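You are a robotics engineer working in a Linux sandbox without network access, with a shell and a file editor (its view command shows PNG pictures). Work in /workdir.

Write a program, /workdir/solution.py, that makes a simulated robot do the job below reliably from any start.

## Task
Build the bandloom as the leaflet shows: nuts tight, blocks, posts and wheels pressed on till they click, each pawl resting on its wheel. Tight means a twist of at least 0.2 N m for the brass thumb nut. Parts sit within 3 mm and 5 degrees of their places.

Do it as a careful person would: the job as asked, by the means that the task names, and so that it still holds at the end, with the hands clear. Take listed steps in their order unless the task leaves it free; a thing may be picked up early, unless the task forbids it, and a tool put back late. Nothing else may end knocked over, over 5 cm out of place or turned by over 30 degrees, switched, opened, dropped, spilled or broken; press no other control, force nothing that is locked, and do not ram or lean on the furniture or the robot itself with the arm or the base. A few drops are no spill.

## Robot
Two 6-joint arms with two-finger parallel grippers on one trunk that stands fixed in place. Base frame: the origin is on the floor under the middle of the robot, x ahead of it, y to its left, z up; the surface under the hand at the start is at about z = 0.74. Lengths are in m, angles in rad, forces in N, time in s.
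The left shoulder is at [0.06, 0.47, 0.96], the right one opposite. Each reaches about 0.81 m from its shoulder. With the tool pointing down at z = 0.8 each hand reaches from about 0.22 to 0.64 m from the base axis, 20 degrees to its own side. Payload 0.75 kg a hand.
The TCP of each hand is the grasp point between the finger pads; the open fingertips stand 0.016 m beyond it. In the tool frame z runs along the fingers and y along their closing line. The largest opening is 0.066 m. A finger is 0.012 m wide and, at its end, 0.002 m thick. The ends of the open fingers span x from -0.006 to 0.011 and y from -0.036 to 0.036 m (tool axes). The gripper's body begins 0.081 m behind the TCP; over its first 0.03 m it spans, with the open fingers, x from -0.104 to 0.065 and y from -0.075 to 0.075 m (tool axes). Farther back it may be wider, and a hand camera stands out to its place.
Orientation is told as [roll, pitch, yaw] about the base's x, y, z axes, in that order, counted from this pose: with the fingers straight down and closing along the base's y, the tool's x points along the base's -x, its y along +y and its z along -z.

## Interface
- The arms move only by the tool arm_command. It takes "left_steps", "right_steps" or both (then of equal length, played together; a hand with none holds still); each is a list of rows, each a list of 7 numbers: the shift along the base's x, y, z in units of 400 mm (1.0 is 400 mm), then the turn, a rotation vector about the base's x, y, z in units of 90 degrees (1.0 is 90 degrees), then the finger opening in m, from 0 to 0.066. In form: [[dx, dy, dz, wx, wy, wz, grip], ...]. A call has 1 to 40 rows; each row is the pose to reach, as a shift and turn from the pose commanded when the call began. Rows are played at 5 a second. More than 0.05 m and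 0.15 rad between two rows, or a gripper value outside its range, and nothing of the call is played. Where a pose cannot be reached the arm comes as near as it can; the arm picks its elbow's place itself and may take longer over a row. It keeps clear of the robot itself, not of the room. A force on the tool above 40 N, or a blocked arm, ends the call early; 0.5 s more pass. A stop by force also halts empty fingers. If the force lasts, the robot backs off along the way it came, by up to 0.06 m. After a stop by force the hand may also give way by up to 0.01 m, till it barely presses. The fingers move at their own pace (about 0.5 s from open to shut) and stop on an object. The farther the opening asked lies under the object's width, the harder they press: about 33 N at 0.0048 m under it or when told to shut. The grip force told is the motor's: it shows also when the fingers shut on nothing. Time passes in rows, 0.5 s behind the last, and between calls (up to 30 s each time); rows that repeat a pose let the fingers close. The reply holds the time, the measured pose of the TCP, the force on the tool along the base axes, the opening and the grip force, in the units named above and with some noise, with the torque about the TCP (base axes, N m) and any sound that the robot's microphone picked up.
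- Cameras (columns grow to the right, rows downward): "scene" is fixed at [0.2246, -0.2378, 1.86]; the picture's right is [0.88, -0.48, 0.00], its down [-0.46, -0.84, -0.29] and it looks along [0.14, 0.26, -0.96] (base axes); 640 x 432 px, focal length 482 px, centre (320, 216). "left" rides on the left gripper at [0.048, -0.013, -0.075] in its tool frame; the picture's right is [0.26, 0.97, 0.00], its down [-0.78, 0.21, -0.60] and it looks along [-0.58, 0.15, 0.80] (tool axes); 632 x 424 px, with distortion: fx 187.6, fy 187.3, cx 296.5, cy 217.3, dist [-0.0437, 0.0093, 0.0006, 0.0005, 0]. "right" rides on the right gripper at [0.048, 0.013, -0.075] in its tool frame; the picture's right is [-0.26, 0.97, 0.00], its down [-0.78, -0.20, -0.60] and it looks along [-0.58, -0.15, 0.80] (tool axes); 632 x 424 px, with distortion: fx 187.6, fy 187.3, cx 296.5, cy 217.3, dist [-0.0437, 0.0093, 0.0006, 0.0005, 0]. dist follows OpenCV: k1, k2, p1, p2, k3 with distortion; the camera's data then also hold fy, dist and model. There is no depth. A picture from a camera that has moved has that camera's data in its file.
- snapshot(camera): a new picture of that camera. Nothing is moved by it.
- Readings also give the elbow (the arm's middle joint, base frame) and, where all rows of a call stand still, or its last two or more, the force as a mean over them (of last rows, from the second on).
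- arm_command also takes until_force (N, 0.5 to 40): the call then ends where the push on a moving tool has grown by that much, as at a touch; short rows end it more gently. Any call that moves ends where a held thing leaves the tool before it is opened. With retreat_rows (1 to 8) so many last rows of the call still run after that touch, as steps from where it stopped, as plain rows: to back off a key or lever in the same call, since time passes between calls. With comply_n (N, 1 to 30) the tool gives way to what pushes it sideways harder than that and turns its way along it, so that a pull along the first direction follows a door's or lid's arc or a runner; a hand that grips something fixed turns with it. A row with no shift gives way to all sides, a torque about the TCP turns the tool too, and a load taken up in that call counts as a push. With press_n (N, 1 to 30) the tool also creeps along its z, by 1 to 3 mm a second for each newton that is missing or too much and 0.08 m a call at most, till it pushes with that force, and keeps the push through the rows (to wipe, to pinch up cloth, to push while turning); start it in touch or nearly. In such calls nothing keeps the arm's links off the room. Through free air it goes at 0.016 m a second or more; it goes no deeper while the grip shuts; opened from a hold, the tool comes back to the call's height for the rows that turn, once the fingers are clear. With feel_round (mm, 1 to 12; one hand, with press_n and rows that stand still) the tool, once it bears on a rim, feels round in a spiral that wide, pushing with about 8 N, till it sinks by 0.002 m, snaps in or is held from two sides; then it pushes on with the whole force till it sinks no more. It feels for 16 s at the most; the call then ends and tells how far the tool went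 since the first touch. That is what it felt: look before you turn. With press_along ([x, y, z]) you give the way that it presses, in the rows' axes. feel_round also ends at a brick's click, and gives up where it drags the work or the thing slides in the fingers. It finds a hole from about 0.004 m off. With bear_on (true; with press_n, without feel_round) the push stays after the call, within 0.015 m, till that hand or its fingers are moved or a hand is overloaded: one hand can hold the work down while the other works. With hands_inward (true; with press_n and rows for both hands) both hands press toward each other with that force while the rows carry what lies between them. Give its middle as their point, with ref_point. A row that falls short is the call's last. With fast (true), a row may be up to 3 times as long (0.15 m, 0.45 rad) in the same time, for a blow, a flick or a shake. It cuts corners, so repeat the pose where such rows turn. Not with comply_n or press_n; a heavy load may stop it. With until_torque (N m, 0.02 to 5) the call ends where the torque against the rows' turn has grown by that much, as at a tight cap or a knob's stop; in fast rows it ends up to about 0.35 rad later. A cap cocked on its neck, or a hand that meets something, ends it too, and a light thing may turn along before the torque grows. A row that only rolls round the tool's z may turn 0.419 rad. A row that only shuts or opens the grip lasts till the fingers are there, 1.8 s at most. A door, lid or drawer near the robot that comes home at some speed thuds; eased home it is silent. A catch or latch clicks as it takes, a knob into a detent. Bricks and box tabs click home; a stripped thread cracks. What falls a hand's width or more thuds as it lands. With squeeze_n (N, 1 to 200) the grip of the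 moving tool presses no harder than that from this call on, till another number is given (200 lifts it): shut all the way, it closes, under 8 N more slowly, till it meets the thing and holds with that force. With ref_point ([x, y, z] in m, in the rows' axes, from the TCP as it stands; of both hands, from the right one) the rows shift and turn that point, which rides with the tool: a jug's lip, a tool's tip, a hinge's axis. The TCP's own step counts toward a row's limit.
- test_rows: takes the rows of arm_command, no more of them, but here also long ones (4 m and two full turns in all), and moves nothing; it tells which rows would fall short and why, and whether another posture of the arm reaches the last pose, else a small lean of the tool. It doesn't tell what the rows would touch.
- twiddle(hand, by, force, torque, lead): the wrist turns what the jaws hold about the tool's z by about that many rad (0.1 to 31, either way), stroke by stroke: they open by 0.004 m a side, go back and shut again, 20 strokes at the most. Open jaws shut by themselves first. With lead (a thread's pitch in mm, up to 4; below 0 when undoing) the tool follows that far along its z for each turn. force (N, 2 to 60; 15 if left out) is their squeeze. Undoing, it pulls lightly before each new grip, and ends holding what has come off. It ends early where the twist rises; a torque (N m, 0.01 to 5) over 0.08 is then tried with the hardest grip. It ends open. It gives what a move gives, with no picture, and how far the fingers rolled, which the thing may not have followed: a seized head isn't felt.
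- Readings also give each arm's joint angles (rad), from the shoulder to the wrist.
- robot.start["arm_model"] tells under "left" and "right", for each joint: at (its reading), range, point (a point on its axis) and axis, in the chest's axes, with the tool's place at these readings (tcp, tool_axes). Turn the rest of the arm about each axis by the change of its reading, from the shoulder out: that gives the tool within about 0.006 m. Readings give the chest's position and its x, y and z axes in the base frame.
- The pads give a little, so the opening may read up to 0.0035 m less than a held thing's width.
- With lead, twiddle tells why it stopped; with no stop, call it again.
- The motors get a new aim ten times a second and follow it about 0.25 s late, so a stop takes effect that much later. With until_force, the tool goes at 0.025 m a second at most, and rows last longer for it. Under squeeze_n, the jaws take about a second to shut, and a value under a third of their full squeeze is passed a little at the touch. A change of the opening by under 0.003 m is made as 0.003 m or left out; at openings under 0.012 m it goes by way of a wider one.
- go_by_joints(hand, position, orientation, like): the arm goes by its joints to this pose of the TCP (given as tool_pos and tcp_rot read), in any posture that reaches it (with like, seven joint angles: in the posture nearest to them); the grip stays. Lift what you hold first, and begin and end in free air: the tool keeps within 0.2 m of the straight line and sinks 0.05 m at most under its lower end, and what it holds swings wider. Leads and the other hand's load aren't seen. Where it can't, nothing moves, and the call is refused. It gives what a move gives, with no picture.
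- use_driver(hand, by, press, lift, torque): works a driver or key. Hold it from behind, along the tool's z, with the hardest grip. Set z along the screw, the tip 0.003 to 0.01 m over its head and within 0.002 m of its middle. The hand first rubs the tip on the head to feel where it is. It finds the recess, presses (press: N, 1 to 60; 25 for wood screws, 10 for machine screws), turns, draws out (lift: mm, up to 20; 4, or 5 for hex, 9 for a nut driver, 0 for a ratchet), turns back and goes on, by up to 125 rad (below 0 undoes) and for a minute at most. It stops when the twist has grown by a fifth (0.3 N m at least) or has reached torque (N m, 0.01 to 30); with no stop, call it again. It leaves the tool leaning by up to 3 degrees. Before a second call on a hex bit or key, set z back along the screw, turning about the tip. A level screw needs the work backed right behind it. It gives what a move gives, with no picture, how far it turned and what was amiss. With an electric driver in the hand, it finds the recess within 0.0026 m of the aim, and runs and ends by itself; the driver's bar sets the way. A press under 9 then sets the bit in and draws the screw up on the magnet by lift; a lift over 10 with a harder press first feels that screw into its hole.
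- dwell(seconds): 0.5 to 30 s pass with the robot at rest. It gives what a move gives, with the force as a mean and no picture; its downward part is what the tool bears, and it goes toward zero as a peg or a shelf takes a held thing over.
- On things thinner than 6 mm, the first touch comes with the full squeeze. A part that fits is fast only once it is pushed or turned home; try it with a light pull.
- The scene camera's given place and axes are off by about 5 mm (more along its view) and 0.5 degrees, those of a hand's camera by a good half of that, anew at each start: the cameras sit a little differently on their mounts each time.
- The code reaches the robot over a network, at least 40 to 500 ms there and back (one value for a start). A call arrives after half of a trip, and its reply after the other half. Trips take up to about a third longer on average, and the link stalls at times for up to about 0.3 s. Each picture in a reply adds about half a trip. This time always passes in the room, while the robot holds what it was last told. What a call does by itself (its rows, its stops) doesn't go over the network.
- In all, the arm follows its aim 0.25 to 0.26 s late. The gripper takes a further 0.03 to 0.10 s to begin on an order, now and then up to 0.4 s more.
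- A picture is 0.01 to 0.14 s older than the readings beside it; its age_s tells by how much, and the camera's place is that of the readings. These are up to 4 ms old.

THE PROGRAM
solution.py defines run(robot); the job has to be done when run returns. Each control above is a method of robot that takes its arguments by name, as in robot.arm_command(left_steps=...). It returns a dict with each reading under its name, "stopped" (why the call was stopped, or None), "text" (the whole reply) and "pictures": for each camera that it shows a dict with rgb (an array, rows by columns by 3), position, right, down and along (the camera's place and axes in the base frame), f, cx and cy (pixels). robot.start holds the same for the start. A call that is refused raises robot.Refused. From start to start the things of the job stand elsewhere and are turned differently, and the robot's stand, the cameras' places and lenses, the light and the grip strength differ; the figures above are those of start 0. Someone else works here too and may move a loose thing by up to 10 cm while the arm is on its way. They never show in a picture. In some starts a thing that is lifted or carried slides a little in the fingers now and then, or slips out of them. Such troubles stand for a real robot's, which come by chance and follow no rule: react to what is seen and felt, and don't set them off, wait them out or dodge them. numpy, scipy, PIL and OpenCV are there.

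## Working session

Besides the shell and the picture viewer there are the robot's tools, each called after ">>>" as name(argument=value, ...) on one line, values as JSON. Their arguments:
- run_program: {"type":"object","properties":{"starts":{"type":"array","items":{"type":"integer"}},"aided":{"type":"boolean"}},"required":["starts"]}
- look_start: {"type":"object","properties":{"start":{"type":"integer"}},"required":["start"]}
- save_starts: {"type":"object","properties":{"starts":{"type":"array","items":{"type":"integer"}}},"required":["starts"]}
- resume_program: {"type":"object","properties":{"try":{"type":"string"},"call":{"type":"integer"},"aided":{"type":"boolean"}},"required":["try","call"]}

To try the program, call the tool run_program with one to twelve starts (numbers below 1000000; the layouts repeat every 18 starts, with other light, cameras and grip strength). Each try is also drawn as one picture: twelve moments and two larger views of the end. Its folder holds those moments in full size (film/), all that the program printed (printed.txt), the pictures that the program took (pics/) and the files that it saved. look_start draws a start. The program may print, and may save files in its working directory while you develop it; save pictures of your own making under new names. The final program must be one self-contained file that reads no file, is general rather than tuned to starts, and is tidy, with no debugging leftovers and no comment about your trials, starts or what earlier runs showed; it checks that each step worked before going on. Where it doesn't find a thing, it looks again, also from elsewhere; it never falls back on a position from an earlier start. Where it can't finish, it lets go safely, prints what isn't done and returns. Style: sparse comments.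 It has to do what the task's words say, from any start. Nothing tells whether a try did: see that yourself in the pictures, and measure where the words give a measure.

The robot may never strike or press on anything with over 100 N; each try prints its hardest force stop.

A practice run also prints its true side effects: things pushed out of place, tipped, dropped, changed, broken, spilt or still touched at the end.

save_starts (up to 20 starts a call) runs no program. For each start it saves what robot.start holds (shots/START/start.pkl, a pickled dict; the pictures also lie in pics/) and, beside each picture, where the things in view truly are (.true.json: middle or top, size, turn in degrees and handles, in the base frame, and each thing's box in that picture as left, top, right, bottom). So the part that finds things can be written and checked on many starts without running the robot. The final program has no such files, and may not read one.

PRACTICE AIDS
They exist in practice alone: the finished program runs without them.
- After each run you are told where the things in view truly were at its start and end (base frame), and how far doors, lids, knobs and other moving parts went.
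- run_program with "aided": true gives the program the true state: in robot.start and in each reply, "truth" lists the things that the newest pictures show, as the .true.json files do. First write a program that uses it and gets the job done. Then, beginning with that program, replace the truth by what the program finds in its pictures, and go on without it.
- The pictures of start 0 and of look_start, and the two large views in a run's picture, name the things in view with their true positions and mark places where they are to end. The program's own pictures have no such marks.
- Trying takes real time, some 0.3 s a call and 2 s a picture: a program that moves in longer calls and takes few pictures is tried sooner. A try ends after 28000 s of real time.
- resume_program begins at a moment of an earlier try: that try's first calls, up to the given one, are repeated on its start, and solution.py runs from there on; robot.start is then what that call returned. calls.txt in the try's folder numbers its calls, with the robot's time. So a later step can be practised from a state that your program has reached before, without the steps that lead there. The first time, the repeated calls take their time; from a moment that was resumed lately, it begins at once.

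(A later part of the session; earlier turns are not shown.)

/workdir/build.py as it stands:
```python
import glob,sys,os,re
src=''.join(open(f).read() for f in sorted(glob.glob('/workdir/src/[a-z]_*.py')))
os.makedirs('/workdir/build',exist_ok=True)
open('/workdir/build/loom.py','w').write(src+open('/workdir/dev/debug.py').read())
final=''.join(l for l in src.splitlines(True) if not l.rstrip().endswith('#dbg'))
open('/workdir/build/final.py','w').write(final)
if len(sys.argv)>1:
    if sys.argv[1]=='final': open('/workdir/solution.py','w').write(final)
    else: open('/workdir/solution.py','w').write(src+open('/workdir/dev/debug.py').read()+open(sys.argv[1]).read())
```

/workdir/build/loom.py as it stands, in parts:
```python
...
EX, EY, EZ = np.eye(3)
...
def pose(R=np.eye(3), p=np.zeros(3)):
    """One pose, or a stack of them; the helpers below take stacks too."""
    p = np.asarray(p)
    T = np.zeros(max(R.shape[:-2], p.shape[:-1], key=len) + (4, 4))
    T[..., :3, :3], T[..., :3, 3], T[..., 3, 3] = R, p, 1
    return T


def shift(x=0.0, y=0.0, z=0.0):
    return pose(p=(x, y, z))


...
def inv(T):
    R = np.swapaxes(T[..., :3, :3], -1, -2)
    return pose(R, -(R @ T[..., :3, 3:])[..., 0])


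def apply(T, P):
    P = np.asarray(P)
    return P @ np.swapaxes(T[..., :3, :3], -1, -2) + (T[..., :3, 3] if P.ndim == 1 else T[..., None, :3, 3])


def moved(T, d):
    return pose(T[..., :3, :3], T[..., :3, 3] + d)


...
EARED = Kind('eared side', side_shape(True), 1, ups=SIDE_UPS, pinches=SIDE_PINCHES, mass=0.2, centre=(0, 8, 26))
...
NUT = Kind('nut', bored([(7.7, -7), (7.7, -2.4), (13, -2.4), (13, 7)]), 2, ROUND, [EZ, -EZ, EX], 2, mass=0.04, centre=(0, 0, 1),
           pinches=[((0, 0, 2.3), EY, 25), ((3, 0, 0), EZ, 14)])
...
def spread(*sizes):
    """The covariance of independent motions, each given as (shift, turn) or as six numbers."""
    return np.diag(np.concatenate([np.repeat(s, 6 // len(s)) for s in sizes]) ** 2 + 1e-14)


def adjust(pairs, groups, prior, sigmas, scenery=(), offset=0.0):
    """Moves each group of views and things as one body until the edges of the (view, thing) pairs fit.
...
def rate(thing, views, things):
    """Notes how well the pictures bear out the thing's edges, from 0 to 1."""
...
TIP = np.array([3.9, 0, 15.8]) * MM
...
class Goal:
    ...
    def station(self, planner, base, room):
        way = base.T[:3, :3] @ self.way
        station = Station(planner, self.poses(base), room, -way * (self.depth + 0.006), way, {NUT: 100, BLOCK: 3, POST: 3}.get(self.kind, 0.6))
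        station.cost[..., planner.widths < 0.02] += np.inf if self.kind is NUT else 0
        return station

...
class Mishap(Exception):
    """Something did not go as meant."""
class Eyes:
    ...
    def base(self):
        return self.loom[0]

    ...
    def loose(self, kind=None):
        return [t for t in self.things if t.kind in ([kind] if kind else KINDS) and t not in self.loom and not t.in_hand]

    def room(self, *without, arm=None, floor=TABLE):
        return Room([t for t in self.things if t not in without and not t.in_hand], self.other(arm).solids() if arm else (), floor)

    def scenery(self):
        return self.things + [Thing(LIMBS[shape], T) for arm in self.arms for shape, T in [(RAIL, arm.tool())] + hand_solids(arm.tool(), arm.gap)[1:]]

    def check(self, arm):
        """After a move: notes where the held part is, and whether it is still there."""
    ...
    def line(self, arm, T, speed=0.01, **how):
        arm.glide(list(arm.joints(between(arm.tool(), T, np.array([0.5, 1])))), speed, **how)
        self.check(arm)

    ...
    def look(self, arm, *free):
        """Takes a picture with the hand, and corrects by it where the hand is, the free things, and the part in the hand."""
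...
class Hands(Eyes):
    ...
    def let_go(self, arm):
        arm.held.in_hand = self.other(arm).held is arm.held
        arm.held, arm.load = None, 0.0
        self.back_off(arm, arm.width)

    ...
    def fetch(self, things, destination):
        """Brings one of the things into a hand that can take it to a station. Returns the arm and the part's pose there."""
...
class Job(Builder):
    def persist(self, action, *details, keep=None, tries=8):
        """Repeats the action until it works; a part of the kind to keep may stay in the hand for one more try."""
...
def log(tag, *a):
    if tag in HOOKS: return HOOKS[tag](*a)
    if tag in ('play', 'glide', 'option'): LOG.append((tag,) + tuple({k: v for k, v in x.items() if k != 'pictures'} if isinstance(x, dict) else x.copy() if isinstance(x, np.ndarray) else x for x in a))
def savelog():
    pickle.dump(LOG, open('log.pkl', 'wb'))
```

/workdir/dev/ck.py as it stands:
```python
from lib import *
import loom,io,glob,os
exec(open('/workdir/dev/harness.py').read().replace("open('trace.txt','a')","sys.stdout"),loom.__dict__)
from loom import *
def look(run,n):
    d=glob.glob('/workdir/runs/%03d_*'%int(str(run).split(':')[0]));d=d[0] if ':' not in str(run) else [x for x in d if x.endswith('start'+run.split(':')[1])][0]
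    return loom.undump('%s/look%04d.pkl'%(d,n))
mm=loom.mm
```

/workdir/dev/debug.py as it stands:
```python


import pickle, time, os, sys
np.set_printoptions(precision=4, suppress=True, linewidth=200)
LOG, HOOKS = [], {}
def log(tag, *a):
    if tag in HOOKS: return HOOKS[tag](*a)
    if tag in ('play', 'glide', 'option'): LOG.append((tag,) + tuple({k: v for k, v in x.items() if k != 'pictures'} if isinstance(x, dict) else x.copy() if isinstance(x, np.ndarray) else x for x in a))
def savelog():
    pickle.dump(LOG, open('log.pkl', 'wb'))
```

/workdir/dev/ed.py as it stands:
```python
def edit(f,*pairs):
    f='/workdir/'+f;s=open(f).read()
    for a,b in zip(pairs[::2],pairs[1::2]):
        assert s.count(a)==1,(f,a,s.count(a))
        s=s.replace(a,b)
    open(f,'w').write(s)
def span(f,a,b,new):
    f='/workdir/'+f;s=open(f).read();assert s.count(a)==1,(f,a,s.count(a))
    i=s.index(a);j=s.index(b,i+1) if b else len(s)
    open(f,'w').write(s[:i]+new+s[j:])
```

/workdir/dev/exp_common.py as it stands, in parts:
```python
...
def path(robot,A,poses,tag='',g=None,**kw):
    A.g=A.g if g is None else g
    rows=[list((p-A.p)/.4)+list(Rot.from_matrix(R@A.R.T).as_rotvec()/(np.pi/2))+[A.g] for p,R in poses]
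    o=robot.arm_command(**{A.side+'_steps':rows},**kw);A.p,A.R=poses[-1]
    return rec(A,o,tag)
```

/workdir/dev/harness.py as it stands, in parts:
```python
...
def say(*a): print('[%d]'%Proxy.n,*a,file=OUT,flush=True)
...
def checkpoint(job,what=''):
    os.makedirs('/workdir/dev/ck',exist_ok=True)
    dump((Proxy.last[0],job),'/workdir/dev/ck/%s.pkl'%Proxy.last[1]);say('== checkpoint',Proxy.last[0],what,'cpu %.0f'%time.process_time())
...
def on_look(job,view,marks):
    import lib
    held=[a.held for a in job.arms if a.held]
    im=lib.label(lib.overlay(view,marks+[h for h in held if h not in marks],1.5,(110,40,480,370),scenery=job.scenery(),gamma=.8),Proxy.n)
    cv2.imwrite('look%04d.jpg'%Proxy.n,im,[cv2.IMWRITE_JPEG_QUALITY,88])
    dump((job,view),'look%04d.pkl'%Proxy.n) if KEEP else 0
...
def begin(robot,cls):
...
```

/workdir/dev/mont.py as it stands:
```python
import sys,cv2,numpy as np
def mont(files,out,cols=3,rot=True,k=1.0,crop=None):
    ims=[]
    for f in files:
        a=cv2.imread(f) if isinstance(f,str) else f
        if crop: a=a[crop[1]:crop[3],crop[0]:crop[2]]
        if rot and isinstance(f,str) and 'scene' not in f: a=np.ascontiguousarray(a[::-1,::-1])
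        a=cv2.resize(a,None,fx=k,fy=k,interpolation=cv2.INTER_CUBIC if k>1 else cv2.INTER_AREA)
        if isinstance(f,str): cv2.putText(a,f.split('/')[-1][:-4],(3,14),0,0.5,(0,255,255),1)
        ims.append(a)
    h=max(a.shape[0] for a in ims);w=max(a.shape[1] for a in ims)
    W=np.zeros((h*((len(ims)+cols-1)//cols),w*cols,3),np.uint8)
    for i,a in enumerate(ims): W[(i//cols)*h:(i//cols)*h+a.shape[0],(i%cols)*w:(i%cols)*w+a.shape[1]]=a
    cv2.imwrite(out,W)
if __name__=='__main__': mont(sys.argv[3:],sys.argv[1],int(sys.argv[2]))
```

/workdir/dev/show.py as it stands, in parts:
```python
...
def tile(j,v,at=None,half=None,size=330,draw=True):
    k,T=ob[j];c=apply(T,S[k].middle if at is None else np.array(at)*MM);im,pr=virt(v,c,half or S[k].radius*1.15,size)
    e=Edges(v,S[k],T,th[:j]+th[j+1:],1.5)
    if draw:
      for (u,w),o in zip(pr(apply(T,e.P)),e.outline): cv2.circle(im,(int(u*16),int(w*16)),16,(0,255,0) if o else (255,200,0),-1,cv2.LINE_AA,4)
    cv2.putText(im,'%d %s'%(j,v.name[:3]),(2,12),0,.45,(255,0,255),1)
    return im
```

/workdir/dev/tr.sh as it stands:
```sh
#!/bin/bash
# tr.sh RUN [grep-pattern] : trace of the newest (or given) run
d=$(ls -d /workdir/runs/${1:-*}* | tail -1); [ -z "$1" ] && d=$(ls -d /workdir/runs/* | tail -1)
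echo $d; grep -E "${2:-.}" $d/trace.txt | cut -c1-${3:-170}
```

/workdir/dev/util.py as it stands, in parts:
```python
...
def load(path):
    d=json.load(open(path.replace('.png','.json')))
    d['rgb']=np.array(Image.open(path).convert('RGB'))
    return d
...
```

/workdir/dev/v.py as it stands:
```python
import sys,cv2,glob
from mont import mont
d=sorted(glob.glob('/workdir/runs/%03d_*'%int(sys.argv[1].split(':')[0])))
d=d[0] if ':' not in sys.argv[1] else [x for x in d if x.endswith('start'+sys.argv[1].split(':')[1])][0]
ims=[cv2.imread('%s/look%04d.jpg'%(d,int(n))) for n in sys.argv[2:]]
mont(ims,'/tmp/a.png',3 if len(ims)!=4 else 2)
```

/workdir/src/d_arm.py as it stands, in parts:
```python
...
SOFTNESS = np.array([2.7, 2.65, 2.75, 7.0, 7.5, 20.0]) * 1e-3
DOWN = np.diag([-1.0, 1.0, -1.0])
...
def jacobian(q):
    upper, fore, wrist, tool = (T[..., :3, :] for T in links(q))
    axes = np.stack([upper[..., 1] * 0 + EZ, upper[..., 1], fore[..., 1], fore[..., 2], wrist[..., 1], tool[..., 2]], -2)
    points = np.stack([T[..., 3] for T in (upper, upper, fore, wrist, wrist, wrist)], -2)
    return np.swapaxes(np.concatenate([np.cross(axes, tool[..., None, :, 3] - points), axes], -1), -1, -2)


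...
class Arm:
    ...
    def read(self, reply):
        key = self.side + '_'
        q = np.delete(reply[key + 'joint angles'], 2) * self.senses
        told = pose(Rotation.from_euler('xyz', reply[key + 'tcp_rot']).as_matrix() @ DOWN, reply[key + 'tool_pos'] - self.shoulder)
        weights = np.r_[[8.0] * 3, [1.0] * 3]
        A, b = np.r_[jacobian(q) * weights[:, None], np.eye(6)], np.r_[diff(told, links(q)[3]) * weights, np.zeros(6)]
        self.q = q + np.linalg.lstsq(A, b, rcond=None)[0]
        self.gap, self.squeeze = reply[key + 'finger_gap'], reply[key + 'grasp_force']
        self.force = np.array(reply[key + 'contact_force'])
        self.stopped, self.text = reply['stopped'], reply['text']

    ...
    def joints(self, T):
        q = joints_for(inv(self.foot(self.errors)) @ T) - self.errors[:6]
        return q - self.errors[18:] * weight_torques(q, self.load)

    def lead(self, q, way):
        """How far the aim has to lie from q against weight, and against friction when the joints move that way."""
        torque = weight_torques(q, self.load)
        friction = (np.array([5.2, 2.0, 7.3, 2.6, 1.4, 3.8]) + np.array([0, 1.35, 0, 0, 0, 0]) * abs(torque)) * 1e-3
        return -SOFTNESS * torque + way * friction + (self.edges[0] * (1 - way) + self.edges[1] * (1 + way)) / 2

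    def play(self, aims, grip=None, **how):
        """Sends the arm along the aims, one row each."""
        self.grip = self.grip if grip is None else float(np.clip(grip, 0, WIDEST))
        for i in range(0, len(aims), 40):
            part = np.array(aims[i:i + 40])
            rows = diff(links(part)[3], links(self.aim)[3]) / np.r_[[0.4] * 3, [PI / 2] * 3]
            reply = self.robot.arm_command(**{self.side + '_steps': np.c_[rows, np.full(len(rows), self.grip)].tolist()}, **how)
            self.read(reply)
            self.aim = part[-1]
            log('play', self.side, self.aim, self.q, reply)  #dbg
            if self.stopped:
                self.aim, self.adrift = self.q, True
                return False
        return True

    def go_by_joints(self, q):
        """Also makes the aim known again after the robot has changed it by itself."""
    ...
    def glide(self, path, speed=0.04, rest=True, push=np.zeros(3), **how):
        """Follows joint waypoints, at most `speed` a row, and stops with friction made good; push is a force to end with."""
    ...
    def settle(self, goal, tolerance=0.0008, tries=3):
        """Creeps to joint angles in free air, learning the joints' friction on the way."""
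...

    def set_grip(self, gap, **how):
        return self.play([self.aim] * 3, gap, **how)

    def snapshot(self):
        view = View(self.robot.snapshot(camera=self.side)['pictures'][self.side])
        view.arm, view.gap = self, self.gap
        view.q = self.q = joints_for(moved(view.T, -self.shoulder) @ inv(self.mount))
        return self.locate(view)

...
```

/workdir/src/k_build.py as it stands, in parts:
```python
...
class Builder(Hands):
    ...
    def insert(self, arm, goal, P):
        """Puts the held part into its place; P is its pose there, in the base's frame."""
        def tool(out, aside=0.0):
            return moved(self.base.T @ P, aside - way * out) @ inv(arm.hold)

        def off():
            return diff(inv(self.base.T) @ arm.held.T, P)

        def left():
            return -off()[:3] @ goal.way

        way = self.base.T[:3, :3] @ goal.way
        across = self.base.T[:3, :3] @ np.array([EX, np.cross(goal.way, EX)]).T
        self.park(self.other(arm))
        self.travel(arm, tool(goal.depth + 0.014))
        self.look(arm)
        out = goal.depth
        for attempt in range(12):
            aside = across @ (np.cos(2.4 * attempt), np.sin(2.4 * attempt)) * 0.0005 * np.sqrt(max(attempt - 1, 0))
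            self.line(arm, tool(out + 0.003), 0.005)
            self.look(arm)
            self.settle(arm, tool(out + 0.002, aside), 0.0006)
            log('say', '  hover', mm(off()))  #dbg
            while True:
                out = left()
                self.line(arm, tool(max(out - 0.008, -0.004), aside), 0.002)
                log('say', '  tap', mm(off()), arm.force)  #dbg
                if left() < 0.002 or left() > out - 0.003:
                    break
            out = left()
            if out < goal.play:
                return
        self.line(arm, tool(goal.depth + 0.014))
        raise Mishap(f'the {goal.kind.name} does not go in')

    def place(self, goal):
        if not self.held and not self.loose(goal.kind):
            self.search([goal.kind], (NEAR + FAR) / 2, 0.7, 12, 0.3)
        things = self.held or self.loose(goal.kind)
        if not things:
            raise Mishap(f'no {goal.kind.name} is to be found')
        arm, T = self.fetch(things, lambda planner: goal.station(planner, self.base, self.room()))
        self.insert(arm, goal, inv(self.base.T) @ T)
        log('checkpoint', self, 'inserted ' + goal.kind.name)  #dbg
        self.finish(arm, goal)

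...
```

>>> resume_program(try="027_start0", call=183)

```text
start 0: the program ran to its end; ended at 971 s after 193 calls; force stops 0; side effects: none; picture: runs/029_start0/film.png
truly, at the start (base frame, m): band loom base middle [0.53, 0.092, 0.779], turned -90.0 degrees; eared loom side middle [0.431, 0.501, 0.793], turned 174.0 degrees; plain loom side middle [0.495, 0.367, 0.786], turned 180.0 degrees; notched brace middle [0.559, -0.226, 0.76], turned 0.0 degrees; round warp beam middle [0.558, -0.109, 0.771], turned -90.0 degrees; notched brace middle [0.593, -0.264, 0.76], turned -4.0 degrees; round warp beam middle [0.558, -0.171, 0.771], turned -90.0 degrees; orange pawl middle [0.357, -0.269, 0.755], turned 180.0 degrees; orange pawl middle [0.394, -0.363, 0.752], turned -107.0 degrees; white rigid heddle middle [0.555, 0.289, 0.794], turned -90.0 degrees; yellow weft bobbin middle [0.444, -0.389, 0.755], turned 178.0 degrees; brass thumb nut middle [0.359, 0.233, 0.756], turned 171.0 degrees; brass thumb nut middle [0.311, 0.344, 0.749], turned 175.0 degrees; black ratchet wheel middle [0.313, 0.107, 0.762], turned 105.0 degrees; black ratchet wheel middle [0.334, -0.192, 0.763], turned -144.0 degrees; bearing block middle [0.38, -0.073, 0.756], turned 170.0 degrees
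truly, at the end (base frame, m): band loom base middle [0.444, 0.117, 0.779], turned -93.0 degrees; eared loom side middle [0.358, 0.122, 0.809], turned -93.0 degrees; plain loom side middle [0.481, 0.115, 0.802], turned 87.0 degrees; notched brace middle [0.559, -0.226, 0.76], turned 0.0 degrees; round warp beam middle [0.558, -0.109, 0.771], turned -90.0 degrees; notched brace middle [0.594, -0.264, 0.76], turned -4.0 degrees; round warp beam middle [0.558, -0.171, 0.771], turned -90.0 degrees; orange pawl middle [0.357, -0.269, 0.755], turned 180.0 degrees; orange pawl middle [0.394, -0.363, 0.752], turned -107.0 degrees; white rigid heddle middle [0.555, 0.289, 0.794], turned -90.0 degrees; yellow weft bobbin middle [0.444, -0.389, 0.755], turned 178.0 degrees; brass thumb nut middle [0.476, 0.152, 0.782], turned -147.0 degrees; brass thumb nut middle [0.311, 0.344, 0.749], turned 175.0 degrees; black ratchet wheel middle [0.445, 0.607, 0.754], turned 178.0 degrees; black ratchet wheel middle [0.334, -0.192, 0.763], turned -144.0 degrees; bearing block middle [0.375, -0.079, 0.756], turned 0.0 degrees
```

```bash
cd /workdir; dev/tr.sh "" . 420 | grep -v -E "hold |seen .* fit|^(left|right|chest)"
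```

```text
/workdir/runs/029_start0
[184] lost wheel [0.4495 0.6058 0.7512]
[184] MISHAP no way for the left arm
[185] plan plain side 0.1 ['L14']
[192]   hover -0.5 -0.4 22.0 -1.1 3.5 -1.0
[193]   >> arm_command stopped in row 2 (left hand): it sank and bears again, or is held from two sides; the commanded pose is now the measured one the left tool went since the first touch: [0.002, -0.0015, -0.0107]
[193]   felt 1.7 2.9 10.3 18.6 -11.5 1.3 [-1.1  0.8  1.7] 475.4
[193] clock: 475.4
the left tool went since the first touch: [0.002, -0.0015, -0.0107]
stopped in row 2 (left hand): it sank and bears again, or is held from two sides; the commanded pose is now the measured one
[194]   dwell 1.8 3.0 10.3 19.0 -11.8 1.3 [ 0.7 -1.9  1.9]
[195]   >> arm_command stopped in row 2 (left hand): it sank and bears again, or is held from two sides; the commanded pose is now the measured one the left tool went since the first touch: [-0.0005, 0.0004, -0.0096]
[195]   felt 1.7 2.7 0.7 26.2 -21.7 5.2 [-1.5  1.5  1.3] 484.2
[196]   dwell 1.5 2.4 0.8 24.2 -21.8 5.6 [-2.4  1.7 -0.3]
[197]   seen 0.2 0.4 1.3 0.5 -1.4 1.7
[197] == checkpoint 196 inserted plain side cpu 4
[200]   placed 0.5 0.2 0.9 -3.7 -5.6 0.1 0.7167016345338584
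[200] == checkpoint 199 placed plain side cpu 5
[203] lost eared side [0.435  0.5066 0.7736]
[212] search ['eared side'] [0.435  0.5066 0.7736] 0.10808042728494766 [(array([0.4347, 0.5062, 0.7733]), np.float64(0.33))]
[212] lost nut [0.3729 0.3229 0.7559]
[220] search ['nut'] [0.3729 0.3229 0.7559] 0.0373824115301167 [(array([0.3742, 0.3227, 0.7561]), np.float64(0.4))]
[220] plan eared side 0.0 ['L13']
[229]   close left eared side miss -0.6 -0.3 -0.1 1.6 0.4 3.3 gap 13.7 13.4 32.8
[231] == checkpoint 230 holding eared side cpu 9
[231] plan eared side 0.0 ['L14']
[238]   hover -0.5 0.0 22.5 -1.0 -2.0 2.8
[239]   >> arm_command  the left tool went since the first touch: [-0.0048, 0.001, -0.0043]
[239]   felt 2.7 -0.2 17.4 57.0 -29.8 -27.6 [-0.4 -3.7  8.2] 600.8
[240]   dwell 2.5 -0.3 17.4 57.0 -29.5 -28.7 [ 0.6 -2.9  8.3]
[241]   >> arm_command stopped in row 2 (left hand): it sank and bears again, or is held from two sides; the commanded pose is now the measured one the left tool went since the first touch: [0.0007, 0.0028, -0.0081]
[241]   felt -0.6 -1.2 9.0 16.9 -22.2 -25.4 [-1.2  1.4  1.7] 606.5
[242]   dwell -0.6 -1.2 9.2 16.5 -21.8 -25.4 [-0.2  1.   0.9]
[243]   >> arm_command stopped in row 2 (left hand): it sank and bears again, or is held from two sides; the commanded pose is now the measured one the left tool went since the first touch: [0.0011, -0.0008, -0.0061]
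[243]   felt 1.3 0.0 1.9 -11.1 -28.4 -4.5 [ 1.5 -2.4  4. ] 616.3
[244]   dwell 1.3 0.0 2.0 -10.8 -28.7 -4.5 [ 1.5 -1.9  3.1]
[245]   seen -0.4 0.0 3.2 -8.7 2.7 -3.9
[245] == checkpoint 244 inserted eared side cpu 10
[248]   placed 0.7 0.4 0.8 -6.6 -21.1 2.4 0.6134751795340411
[248] == checkpoint 247 placed eared side cpu 10
[251] plan nut 0.7 ['L25']
[261]   close left nut miss 0.4 0.7 0.5 1.3 3.9 1.2 gap 23.9 25.0 33.1
[263] == checkpoint 262 holding nut cpu 12
[263] plan nut 0.5 ['L24']
[270]   hover -0.5 -1.3 11.4 -7.7 2.5 -2.3
[271]   >> arm_command stopped in row 2 (left hand): it sank and bears again, or is held from two sides; the commanded pose is now the measured one the left tool went since the first touch: [-0.0004, 0.0004, -0.0053]
[271]   felt 2.5 2.2 3.6 3.9 -28.0 13.8 [-1.2 -0.1  1.1] 673.3
[272]   dwell 2.5 2.2 3.7 4.0 -28.1 13.8 [ 0.1 -0.6  1. ]
[273]   seen 2.0 1.5 4.1 0.5 13.3 16.4
[273] == checkpoint 272 nut on cpu 12
[280] nut -0.7 1.3 3.5
[284] down 0.3 -0.4 5.5 q6 -2.80 lag -3 gap 31.2 [ 4.6 -4.  -0.6] tq 0.0 tilt 6 -8
[285] shut -1.6 -1.2 5.4 q6 -2.80 lag -3 gap 25.8 [-0.4  0.7  0.3] tq 0.01 tilt 1 -1
[286] turn 0.4 2.0 9.3 q6 -0.01 lag 9 gap 25.8 [ 0.9 -0.9  2.1] tq 0.04 tilt 7 -7
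[287] turn 0.8 1.8 9.3 q6 2.79 lag 6 gap 25.8 [-3.1  3.1  2. ] tq 0.05 tilt 6 -8
[291] nut -0.4 1.1 4.2
[295] down 0.7 -1.1 5.2 q6 -2.80 lag -1 gap 31.9 [-1.4 -0.1 -0.2] tq 0.0 tilt -3 2
[296] shut 1.5 -0.6 5.4 q6 -2.80 lag 0 gap 0.0 [ 0.2  1.  -1. ] tq 0.0 tilt 0 -1
[297] turn 1.6 -0.7 5.4 q6 -0.00 lag 2 gap 0.0 [ 0.5 -1.  -0.3] tq 0.06 tilt -1 -2
[298] turn 1.4 0.7 5.6 q6 2.79 lag 7 gap 0.0 [ 3.2 -3.7  0. ] tq 0.05 tilt 4 -3
[302] nut 0.3 1.1 5.2
[306] down -1.5 -0.8 6.1 q6 -2.80 lag -1 gap 31.9 [-3.2  3.5 -0.6] tq -0.02 tilt -2 6
[307] shut -0.6 -1.1 6.5 q6 -2.80 lag -1 gap 0.4 [-1.1  0.7 -0.9] tq 0.02 tilt -4 2
[308] turn 0.6 0.1 7.2 q6 -0.01 lag 8 gap 0.4 [ 2.1 -1.2  0.2] tq 0.08 tilt 1 -3
[309] turn 1.9 1.7 8.3 q6 2.79 lag 9 gap 0.4 [-1.1  0.   1.2] tq 0.11 tilt 6 -8
[313] nut 1.0 1.4 5.8
[317] down 0.7 0.3 7.0 q6 -2.80 lag -0 gap 32.3 [ 2.5 -3.1 -0.7] tq 0.0 tilt 3 -4
[318] shut 1.1 0.3 7.1 q6 -2.80 lag -1 gap 0.0 [ 1.7 -2.  -1. ] tq 0.0 tilt 3 -7
[319] turn 0.5 -0.6 8.0 q6 -0.00 lag 3 gap 0.0 [-3.1  2.   1. ] tq 0.07 tilt -1 -2
[320] turn 1.3 0.7 8.2 q6 2.80 lag 4 gap 0.0 [-1.3 -0.1  0.6] tq 0.04 tilt 3 -6
[324] nut 1.6 1.0 6.1
[328] down -1.2 -1.4 5.0 q6 -2.80 lag -1 gap 31.9 [-3.   1.5 -0.7] tq -0.01 tilt -4 3
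[329] shut 0.1 0.2 6.2 q6 -2.80 lag -1 gap 0.8 [ 1.5 -1.9 -0.5] tq -0.03 tilt 3 -3
[330] turn 0.9 1.4 8.3 q6 -0.01 lag 7 gap 0.8 [ 2.4 -2.3  0.5] tq 0.08 tilt 4 -4
[331] turn 0.5 1.0 8.6 q6 2.79 lag 9 gap 0.8 [-3.7  3.2 -0.4] tq 0.08 tilt 2 -3
[335] nut 0.8 1.3 5.7
[338] down -0.3 -0.2 6.8 q6 -2.80 lag -2 gap 31.5 [-0.2  1.9 -0.1] tq 0.0 tilt -6 0
[339] shut -0.8 0.3 6.9 q6 -2.80 lag -2 gap 0.0 [ 0.9 -1.3  0.5] tq -0.04 tilt -3 3
[340] turn 0.5 2.3 6.6 q6 -0.01 lag 9 gap 0.0 [ 2.7 -2.5 -0.6] tq 0.04 tilt 7 -3
[341] turn 0.4 0.6 5.9 q6 2.80 lag 3 gap 0.0 [-0.7  0.3  0.6] tq 0.06 tilt 1 -4
[345] nut 1.5 1.5 6.5
[349] down -0.7 0.7 7.7 q6 -2.80 lag -4 gap 31.9 [-2.3  1.7 -0.8] tq 0.0 tilt -2 2
[350] shut -0.1 1.3 7.9 q6 -2.80 lag -4 gap 0.0 [ 0.9 -1.  -0.3] tq 0.02 tilt 1 -1
[351] turn 1.2 2.2 8.2 q6 -0.01 lag 4 gap 0.0 [ 3.6 -4.5 -0.2] tq 0.09 tilt 5 -6
[352] turn 0.1 1.1 6.6 q6 2.80 lag 2 gap 0.0 [-0.9  1.   0.3] tq 0.07 tilt 3 -2
[356] nut 0.9 2.7 6.9
[358] down -0.1 0.0 7.9 q6 -2.80 lag 0 gap 31.9 [-1.3  0.9 -0.8] tq 0.03 tilt -0 -1
[359] shut -0.1 -0.3 8.2 q6 -2.80 lag -1 gap 0.8 [-1.4  0.4  0.1] tq 0.01 tilt -2 -1
[360] turn -0.4 0.3 8.7 q6 -0.01 lag 10 gap 0.8 [ 0.5 -0.6  0.9] tq 0.06 tilt 1 0
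[361] turn 1.0 1.2 8.6 q6 2.80 lag 2 gap 0.8 [ 0.4  0.1 -0.4] tq 0.1 tilt 5 -6
[365] nut 1.8 3.0 7.2
[369] down -0.1 -0.7 7.4 q6 -2.80 lag 1 gap 31.5 [ 1.5 -1.1  0.6] tq -0.03 tilt 2 3
[370] shut 0.3 -1.0 7.5 q6 -2.80 lag 1 gap 0.0 [-2.   0.7  0. ] tq 0.04 tilt -1 -0
[371] turn 1.4 0.5 9.4 q6 -0.01 lag 7 gap 0.0 [ 0.4 -1.8 -0.3] tq 0.05 tilt 3 -4
[372] turn 0.9 0.2 9.5 q6 2.79 lag 10 gap 0.0 [-3.9  3.3 -0.1] tq 0.08 tilt 2 -1
```

```bash
cd /workdir/dev; python v.py 29 273 280 291; cp /tmp/a.png /tmp/b.png; python - <<'EOF'
import pickle,numpy as np
from ck import *
L=pickle.load(open('/workdir/runs/029_start0/log.pkl','rb'))
P=[l for l in L if l[0]=='play']
for l in P[-76:-52]:
    r=l[4];print(r['clock'],mm(l[2]-l[3],0),'gap',r['left_finger_gap'],r['left_grasp_force'],r['left_contact_force'],'q',l[3].round(2))
EOF
```

```text
725.7 2 -26 -9 -1 8 1 gap 0.0319 0.1 [4.7, -3.2, -0.8] q [-0.74  0.84  1.13  0.05  1.18 -2.8 ]
727.1 3 -25 -8 -1 -2 -1 gap 0.0319 0.1 [-1.4, -0.1, -0.2] q [-0.74  0.84  1.13  0.05  1.19 -2.8 ]
729.7 3 -25 -8 0 2 0 gap 0.0 26.0 [0.2, 1.0, -1.0] q [-0.74  0.84  1.13  0.05  1.19 -2.8 ]
734.9 3 -23 -8 2 -0 2 gap 0.0 26.0 [0.5, -1.0, -0.3] q [-0.74  0.83  1.13  0.05  1.19 -0.  ]
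740.1 2 -22 -6 -2 1 7 gap 0.0 26.0 [3.2, -3.7, 0.0] q [-0.74  0.83  1.13  0.05  1.18  2.79]
741.6 2 -22 -6 -1 0 7 gap 0.0319 0.0 [3.3, -2.8, -0.5] q [-0.74  0.83  1.13  0.05  1.18  2.79]
750.3 4 -30 -7 -1 3 -4 gap 0.0319 0.1 [3.4, -2.3, -1.2] q [-0.74  0.83  1.14  0.05  1.19 -1.97]
752.9 -3 -15 -15 3 1 -3 gap 0.0319 0.0 [-2.8, 3.2, 0.1] q [-0.74  0.82  1.14  0.05  1.19 -2.8 ]
754.5 0 -23 -10 -1 -5 3 gap 0.0319 0.0 [-3.6, 3.4, -0.5] q [-0.74  0.83  1.13  0.05  1.19 -2.8 ]
755.9 1 -23 -15 3 2 -1 gap 0.0319 0.1 [-0.9, 0.8, -0.7] q [-0.74  0.83  1.14  0.05  1.19 -2.8 ]
757.3 1 -23 -14 -3 1 -1 gap 0.0319 0.1 [-0.3, -0.1, -1.1] q [-0.74  0.83  1.13  0.06  1.19 -2.8 ]
758.7 1 -23 -13 -4 -3 -1 gap 0.0319 0.0 [-3.2, 3.5, -0.6] q [-0.74  0.83  1.13  0.06  1.19 -2.8 ]
761.1 1 -22 -13 0 -2 -1 gap 0.0004 0.1 [-1.1, 0.7, -0.9] q [-0.74  0.83  1.13  0.05  1.19 -2.8 ]
766.4 1 -21 -11 1 -0 8 gap 0.0004 0.1 [2.1, -1.2, 0.2] q [-0.74  0.83  1.13  0.05  1.19 -0.01]
771.6 1 -19 -6 1 1 9 gap 0.0004 0.1 [-1.1, 0.0, 1.2] q [-0.74  0.83  1.13  0.05  1.18  2.79]
773.0 1 -20 -6 1 8 4 gap 0.0323 0.0 [2.9, -1.9, 0.6] q [-0.74  0.83  1.13  0.05  1.18  2.8 ]
781.6 -0 -15 -9 0 4 -4 gap 0.0323 0.1 [1.7, -2.4, 0.9] q [-0.74  0.84  1.14  0.05  1.19 -1.97]
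784.2 1 -30 -12 -1 -6 -2 gap 0.0323 0.1 [-2.1, 2.2, -2.1] q [-0.74  0.84  1.13  0.05  1.2  -2.8 ]
786.0 1 -21 -19 1 15 -2 gap 0.0323 0.1 [6.0, -5.3, -0.2] q [-0.74  0.83  1.14  0.05  1.18 -2.8 ]
787.5 0 -25 -10 -1 5 -2 gap 0.0323 0.0 [2.9, -1.4, -0.4] q [-0.74  0.83  1.13  0.05  1.19 -2.8 ]
788.9 0 -18 -18 -0 3 3 gap 0.0323 0.1 [-1.2, 2.0, -0.1] q [-0.74  0.83  1.14  0.05  1.19 -2.8 ]
790.3 1 -21 -15 -0 9 -0 gap 0.0323 0.1 [2.5, -3.1, -0.7] q [-0.74  0.83  1.13  0.05  1.18 -2.8 ]
792.7 1 -21 -16 3 10 -1 gap 0.0 25.4 [1.7, -2.0, -1.0] q [-0.74  0.83  1.13  0.05  1.18 -2.8 ]
797.9 1 -19 -12 2 -1 3 gap 0.0 26.3 [-3.1, 2.0, 1.0] q [-0.74  0.83  1.13  0.05  1.19 -0.  ]
```

View /tmp/b.png

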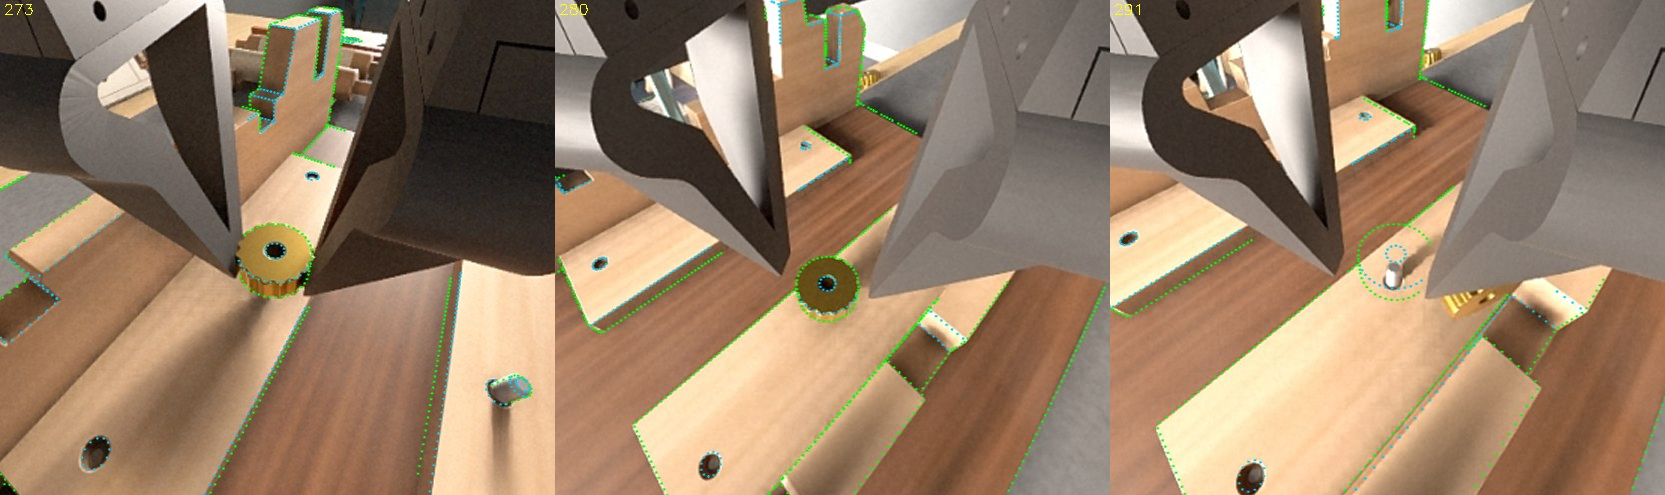

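```bash
cd /workdir/dev; python - <<'EOF'
import pickle,numpy as np
from ck import *
L=pickle.load(open('/workdir/runs/029_start0/log.pkl','rb'))
P=[l for l in L if l[0]=='play' and l[1]=='left']
for l in P:
    r=l[4]
    if 462<r['clock']<505 or 612<r['clock']<640 or 662<r['clock']<700: print(r['clock'],mm(l[2]-l[3],0),'gap',r['left_finger_gap'],r['left_contact_force'],'q',l[3].round(2))
EOF
grep -n "commanded pose" -r /workdir/runs/0[01]*/printed.txt /workdir/runs/02[1-4]*/trace.txt | head -3 | cut -c1-200
```

```text
465.2 4 -34 -15 -1 3 5 gap 0.0137 [-0.4, -0.3, -3.3] q [-0.7   0.96  0.8   0.05  1.39  0.92]
467.6 0 -33 -14 -0 10 3 gap 0.0137 [7.9, -6.5, -1.7] q [-0.7   0.97  0.82  0.05  1.37  0.93]
469.3 -1 -24 -19 1 11 2 gap 0.0137 [5.7, -4.6, -2.7] q [-0.7   0.96  0.83  0.04  1.35  0.93]
470.7 -1 -25 -20 -2 3 1 gap 0.0137 [-4.4, 4.7, -2.7] q [-0.7   0.96  0.83  0.05  1.36  0.93]
472.1 -0 -28 -14 -3 1 1 gap 0.0137 [6.7, -4.6, 0.6] q [-0.7   0.96  0.82  0.05  1.37  0.93]
487.5 -1 -27 -15 -1 12 1 gap 0.0236 [4.9, -3.5, 0.4] q [-0.7   0.96  0.89  0.04  1.25  0.93]
489.7 -0 -28 -16 -5 9 1 gap 0.0236 [3.7, -3.4, -0.4] q [-0.7   0.92  0.88  0.05  1.31  0.93]
493.5 -9 -8 -31 3 12 -10 gap 0.0236 [0.0, 0.6, -0.5] q [-1.11 -0.28  2.08  0.04  1.35 -0.  ]
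499.7 -1 -15 -13 -1 0 1 gap 0.0657 [-2.9, -1.0, -0.6] q [ 0.25  0.33  1.73 -0.26  1.18 -0.66]
619.8 0 -21 -12 -2 8 1 gap 0.0236 [1.5, -3.5, -0.7] q [-0.9   0.55  1.7   0.02  0.86 -2.38]
622.0 1 -17 -19 -4 5 2 gap 0.0236 [0.2, 0.3, -0.4] q [-0.89  0.48  1.69  0.03  0.94 -2.39]
628.2 4 -1 -26 -3 19 4 gap 0.0236 [1.1, -1.2, -0.5] q [-1.12 -0.28  2.08  0.05  1.34 -0.02]
633.0 -3 -24 -5 -0 -0 -3 gap 0.0346 [-0.2, 0.2, -1.3] q [-0.49  0.11  2.19  0.12  0.74  0.66]
635.5 -5 -17 -5 1 -3 -0 gap 0.0346 [3.8, -1.5, -2.4] q [-0.48  0.23  2.23  0.13  0.55  0.65]
637.9 -2 -15 -6 6 3 -5 gap 0.0346 [-0.2, 0.3, -0.9] q [-0.49  0.31  2.23  0.15  0.49  0.63]
676.6 -1 -24 -10 -7 -3 0 gap 0.0338 [-2.5, 2.0, -0.8] q [-0.71  0.77  1.27 -0.02  1.02  0.7 ]
678.8 3 -28 -10 -7 0 2 gap 0.0338 [2.2, -2.9, -0.3] q [-0.71  0.7   1.27 -0.01  1.09  0.7 ]
681.5 -1 -23 -19 -5 8 2 gap 0.0338 [1.8, -1.4, 0.2] q [-0.71  0.65  1.23 -0.01  1.18  0.69]
689.3 -3 -29 -2 1 -3 -7 gap 0.0312 [1.0, -1.0, -0.4] q [-0.74  0.8   1.11  0.05  1.24 -2.79]
692.3 2 -20 -19 1 2 4 gap 0.0312 [-3.8, 3.7, -1.7] q [-0.74  0.83  1.14  0.05  1.18 -2.8 ]
693.7 2 -27 -1 -3 -3 2 gap 0.0312 [2.0, -1.1, -0.2] q [-0.74  0.84  1.12  0.06  1.19 -2.8 ]
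695.2 2 -26 -14 -3 7 2 gap 0.0312 [1.8, -1.5, -0.5] q [-0.74  0.84  1.14  0.06  1.18 -2.8 ]
696.7 -0 -15 -26 1 16 -3 gap 0.0312 [4.6, -4.0, -0.6] q [-0.74  0.83  1.15  0.05  1.17 -2.8 ]
698.1 -1 -14 -27 -1 9 -3 gap 0.0258 [-0.4, 0.7, 0.3] q [-0.74  0.83  1.15  0.05  1.18 -2.8 ]
/workdir/runs/023_start0/trace.txt:6:[69]   >> arm_command stopped in row 7 (left hand): the held thing left the tool; the commanded pose is now the measured one stopped in row 7 (left hand): the held
/workdir/runs/024_start0/trace.txt:10:[80]   >> arm_command stopped in row 7 (left hand): the held thing left the tool; the commanded pose is now the measured one 
```

```bash
cd /workdir; cat > /tmp/e.py <<'EOF'
import sys; sys.path.insert(0,'dev')
from ed import *
edit('src/d_arm.py',"self.aim, self.adrift = self.q, True","self.aim, self.adrift = self.q + self.lead(self.q, 0), True",
"        self.force = np.array(reply[key + 'contact_force'])\n","        self.force, self.torque = np.array(reply[key + 'contact_force']), np.array(reply[key + 'ft_torque'])\n",
'''    def set_grip(''','''    def feel(self, way, force=8):
        """Lets the robot feel round for a hole."""
        self.read(self.robot.arm_command(**{self.side + '_steps': [[0] * 6 + [self.grip]] * 2}, press_n=force, press_along=way.tolist(), feel_round=4))
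        lasting = 0 if self.stopped else jacobian(self.q)[:3].T @ way * force
        self.aim, self.adrift = self.q + self.lead(self.q, 0) + SOFTNESS * lasting, True
        self.stopped = self.stopped if 'left the tool' in str(self.stopped) else None

    def set_grip(''')
span('src/k_build.py','''        out = goal.depth
''','''    def place(''','''        out = goal.depth
        for attempt in range(10):
            if attempt % 3 == 0:
                self.line(arm, tool(out + 0.003), 0.005)
                self.look(arm)
                self.settle(arm, tool(out + 0.002), 0.0006)
                log('say', '  hover', mm(off()))  #dbg
            else:
                arm.feel(way)
                self.check(arm)
                self.look(arm)
                log('say', '  felt', mm(off()))  #dbg
            while left() > 0.002:
                out = left()
                self.line(arm, tool(max(out - 0.008, -0.004)), 0.002)
                log('say', '  tap', mm(off()), arm.force)  #dbg
                if left() > out - 0.003:
                    break
            out = left()
            if out < goal.play:
                return
        self.line(arm, tool(goal.depth + 0.014))
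        raise Mishap(f'the {goal.kind.name} does not go in')

''')
EOF
python /tmp/e.py; cat > dev/x_n.py <<'EOF'
exec(open('/workdir/dev/harness.py').read())
def run(robot):
    job,resumed=begin(robot,Job);arm=job.arms[0]
    def st(w): say(w,mm(apply(inv(job.base.T@goal.T)@arm.tool(),np.array([0,0,TIP[2]]))),'q6 %.2f lag %.0f'%(arm.q[5],1e3*(arm.aim[5]-arm.q[5])),'gap',mm(arm.gap),arm.force,'tq',arm.torque[2],'tilt',mm(arm.tool()[:2,2],0))
    try:
        for t in job.things: t.lost=False
        job.place(job.steps[0][0]);job.persist(job.place,job.steps[0][1],keep=EARED)
        goal=job.steps[1][0]
        def nut():
            arm,T=job.fetch(job.held or job.loose(NUT),lambda planner: goal.station(planner, job.base, job.room()))
            job.insert(arm,goal,inv(job.base.T)@T);checkpoint(job,'nut on')
        job.persist(nut,keep=NUT)
        thing=arm.held;job.let_go(arm);job.line(arm,moved(arm.tool(),.04*EZ));arm.go_by_joints(arm.q)
        for k in range(10):
            N=job.base.T@goal.T
            if k==0: thing.T=moved(N,.006*EZ)
            def at(z,q6):
                q=arm.joints(pose(DOWN,N[:3,3]+(z+TIP[2])*EZ));q[5]=q6;return q
            if k==0: arm.glide([at(.03,-2.8)],grip=.032);job.look(arm);N=job.base.T@goal.T
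            v=arm.snapshot();adjust([(v,thing)],[[thing]],spread((.001,.001,.002,.01,.01,.01)),(3,2,1.5,1),job.scenery());on_look(job,v,job.loom+[thing]);say('nut',mm((thing.T-N)[:3,3]),rate(thing,[v],job.scenery()))
            h=max(.006-.001*k,0)
            arm.glide([at(h+.001,-2.8)],.004);arm.settle(at(h+.001,-2.8),.001);st('down')
            arm.set_grip(0)
            if arm.gap<.02: break
            q=arm.q.copy();tq=jacobian(q)[:3].T@(-6*EZ);a=q+arm.lead(q,np.sign(tq)*(abs(tq)>.5))+SOFTNESS*tq
            for q0,q6 in ((-2.8,0),(0,2.8)):
                aims=np.tile(a,(16,1));aims[:,5]=np.r_[q0,q0,np.linspace(q0,q6,12),q6,q6]
                arm.play(aims,until_torque=.3);st('turn')
                if arm.stopped: break
            stopped=arm.stopped
            arm.glide([arm.q.copy()]);st('rest')
            arm.set_grip(.031)
            if stopped:
                n=getattr(arm,'n',0)+1;arm.n=n
                if n>1: break
            aims=np.tile(arm.aim,(18,1));aims[:,5]=np.r_[np.linspace(arm.aim[5],-2.8,16),-2.8,-2.8];arm.play(aims)
        job.line(arm,arm.tool()@shift(z=-.04));checkpoint(job,'nut done')
    except Exception: say(traceback.format_exc()[-900:])
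    savelog()
EOF
python build.py dev/x_n.py
```

```text
(no output)
```

>>> resume_program(try="027_start0", call=183)

```text
start 0: the program ran to its end; ended at 835 s after 173 calls; force stops 0; side effects: none; picture: runs/030_start0/film.png
truly, at the start (base frame, m): band loom base middle [0.53, 0.092, 0.779], turned -90.0 degrees; eared loom side middle [0.431, 0.501, 0.793], turned 174.0 degrees; plain loom side middle [0.495, 0.367, 0.786], turned 180.0 degrees; notched brace middle [0.559, -0.226, 0.76], turned 0.0 degrees; round warp beam middle [0.558, -0.109, 0.771], turned -90.0 degrees; notched brace middle [0.593, -0.264, 0.76], turned -4.0 degrees; round warp beam middle [0.558, -0.171, 0.771], turned -90.0 degrees; orange pawl middle [0.357, -0.269, 0.755], turned 180.0 degrees; orange pawl middle [0.394, -0.363, 0.752], turned -107.0 degrees; white rigid heddle middle [0.555, 0.289, 0.794], turned -90.0 degrees; yellow weft bobbin middle [0.444, -0.389, 0.755], turned 178.0 degrees; brass thumb nut middle [0.359, 0.233, 0.756], turned 171.0 degrees; brass thumb nut middle [0.311, 0.344, 0.749], turned 175.0 degrees; black ratchet wheel middle [0.313, 0.107, 0.762], turned 105.0 degrees; black ratchet wheel middle [0.334, -0.192, 0.763], turned -144.0 degrees; bearing block middle [0.38, -0.073, 0.756], turned 170.0 degrees
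truly, at the end (base frame, m): band loom base middle [0.436, 0.115, 0.779], turned -136.0 degrees; eared loom side middle [0.376, 0.177, 0.809], turned -136.0 degrees; plain loom side middle [0.461, 0.088, 0.802], turned 43.0 degrees; notched brace middle [0.559, -0.226, 0.76], turned 0.0 degrees; round warp beam middle [0.558, -0.109, 0.771], turned -90.0 degrees; notched brace middle [0.593, -0.264, 0.76], turned -4.0 degrees; round warp beam middle [0.558, -0.171, 0.771], turned -90.0 degrees; orange pawl middle [0.357, -0.269, 0.755], turned 180.0 degrees; orange pawl middle [0.394, -0.363, 0.751], turned -107.0 degrees; white rigid heddle middle [0.577, 0.284, 0.794], turned -90.0 degrees; yellow weft bobbin middle [0.444, -0.389, 0.755], turned 178.0 degrees; brass thumb nut middle [0.449, 0.101, 0.782], turned 73.0 degrees; brass thumb nut middle [0.31, 0.344, 0.749], turned 175.0 degrees; black ratchet wheel middle [0.445, 0.607, 0.754], turned 178.0 degrees; black ratchet wheel middle [0.334, -0.192, 0.763], turned -144.0 degrees; bearing block middle [0.375, -0.079, 0.756], turned 0.0 degrees
```

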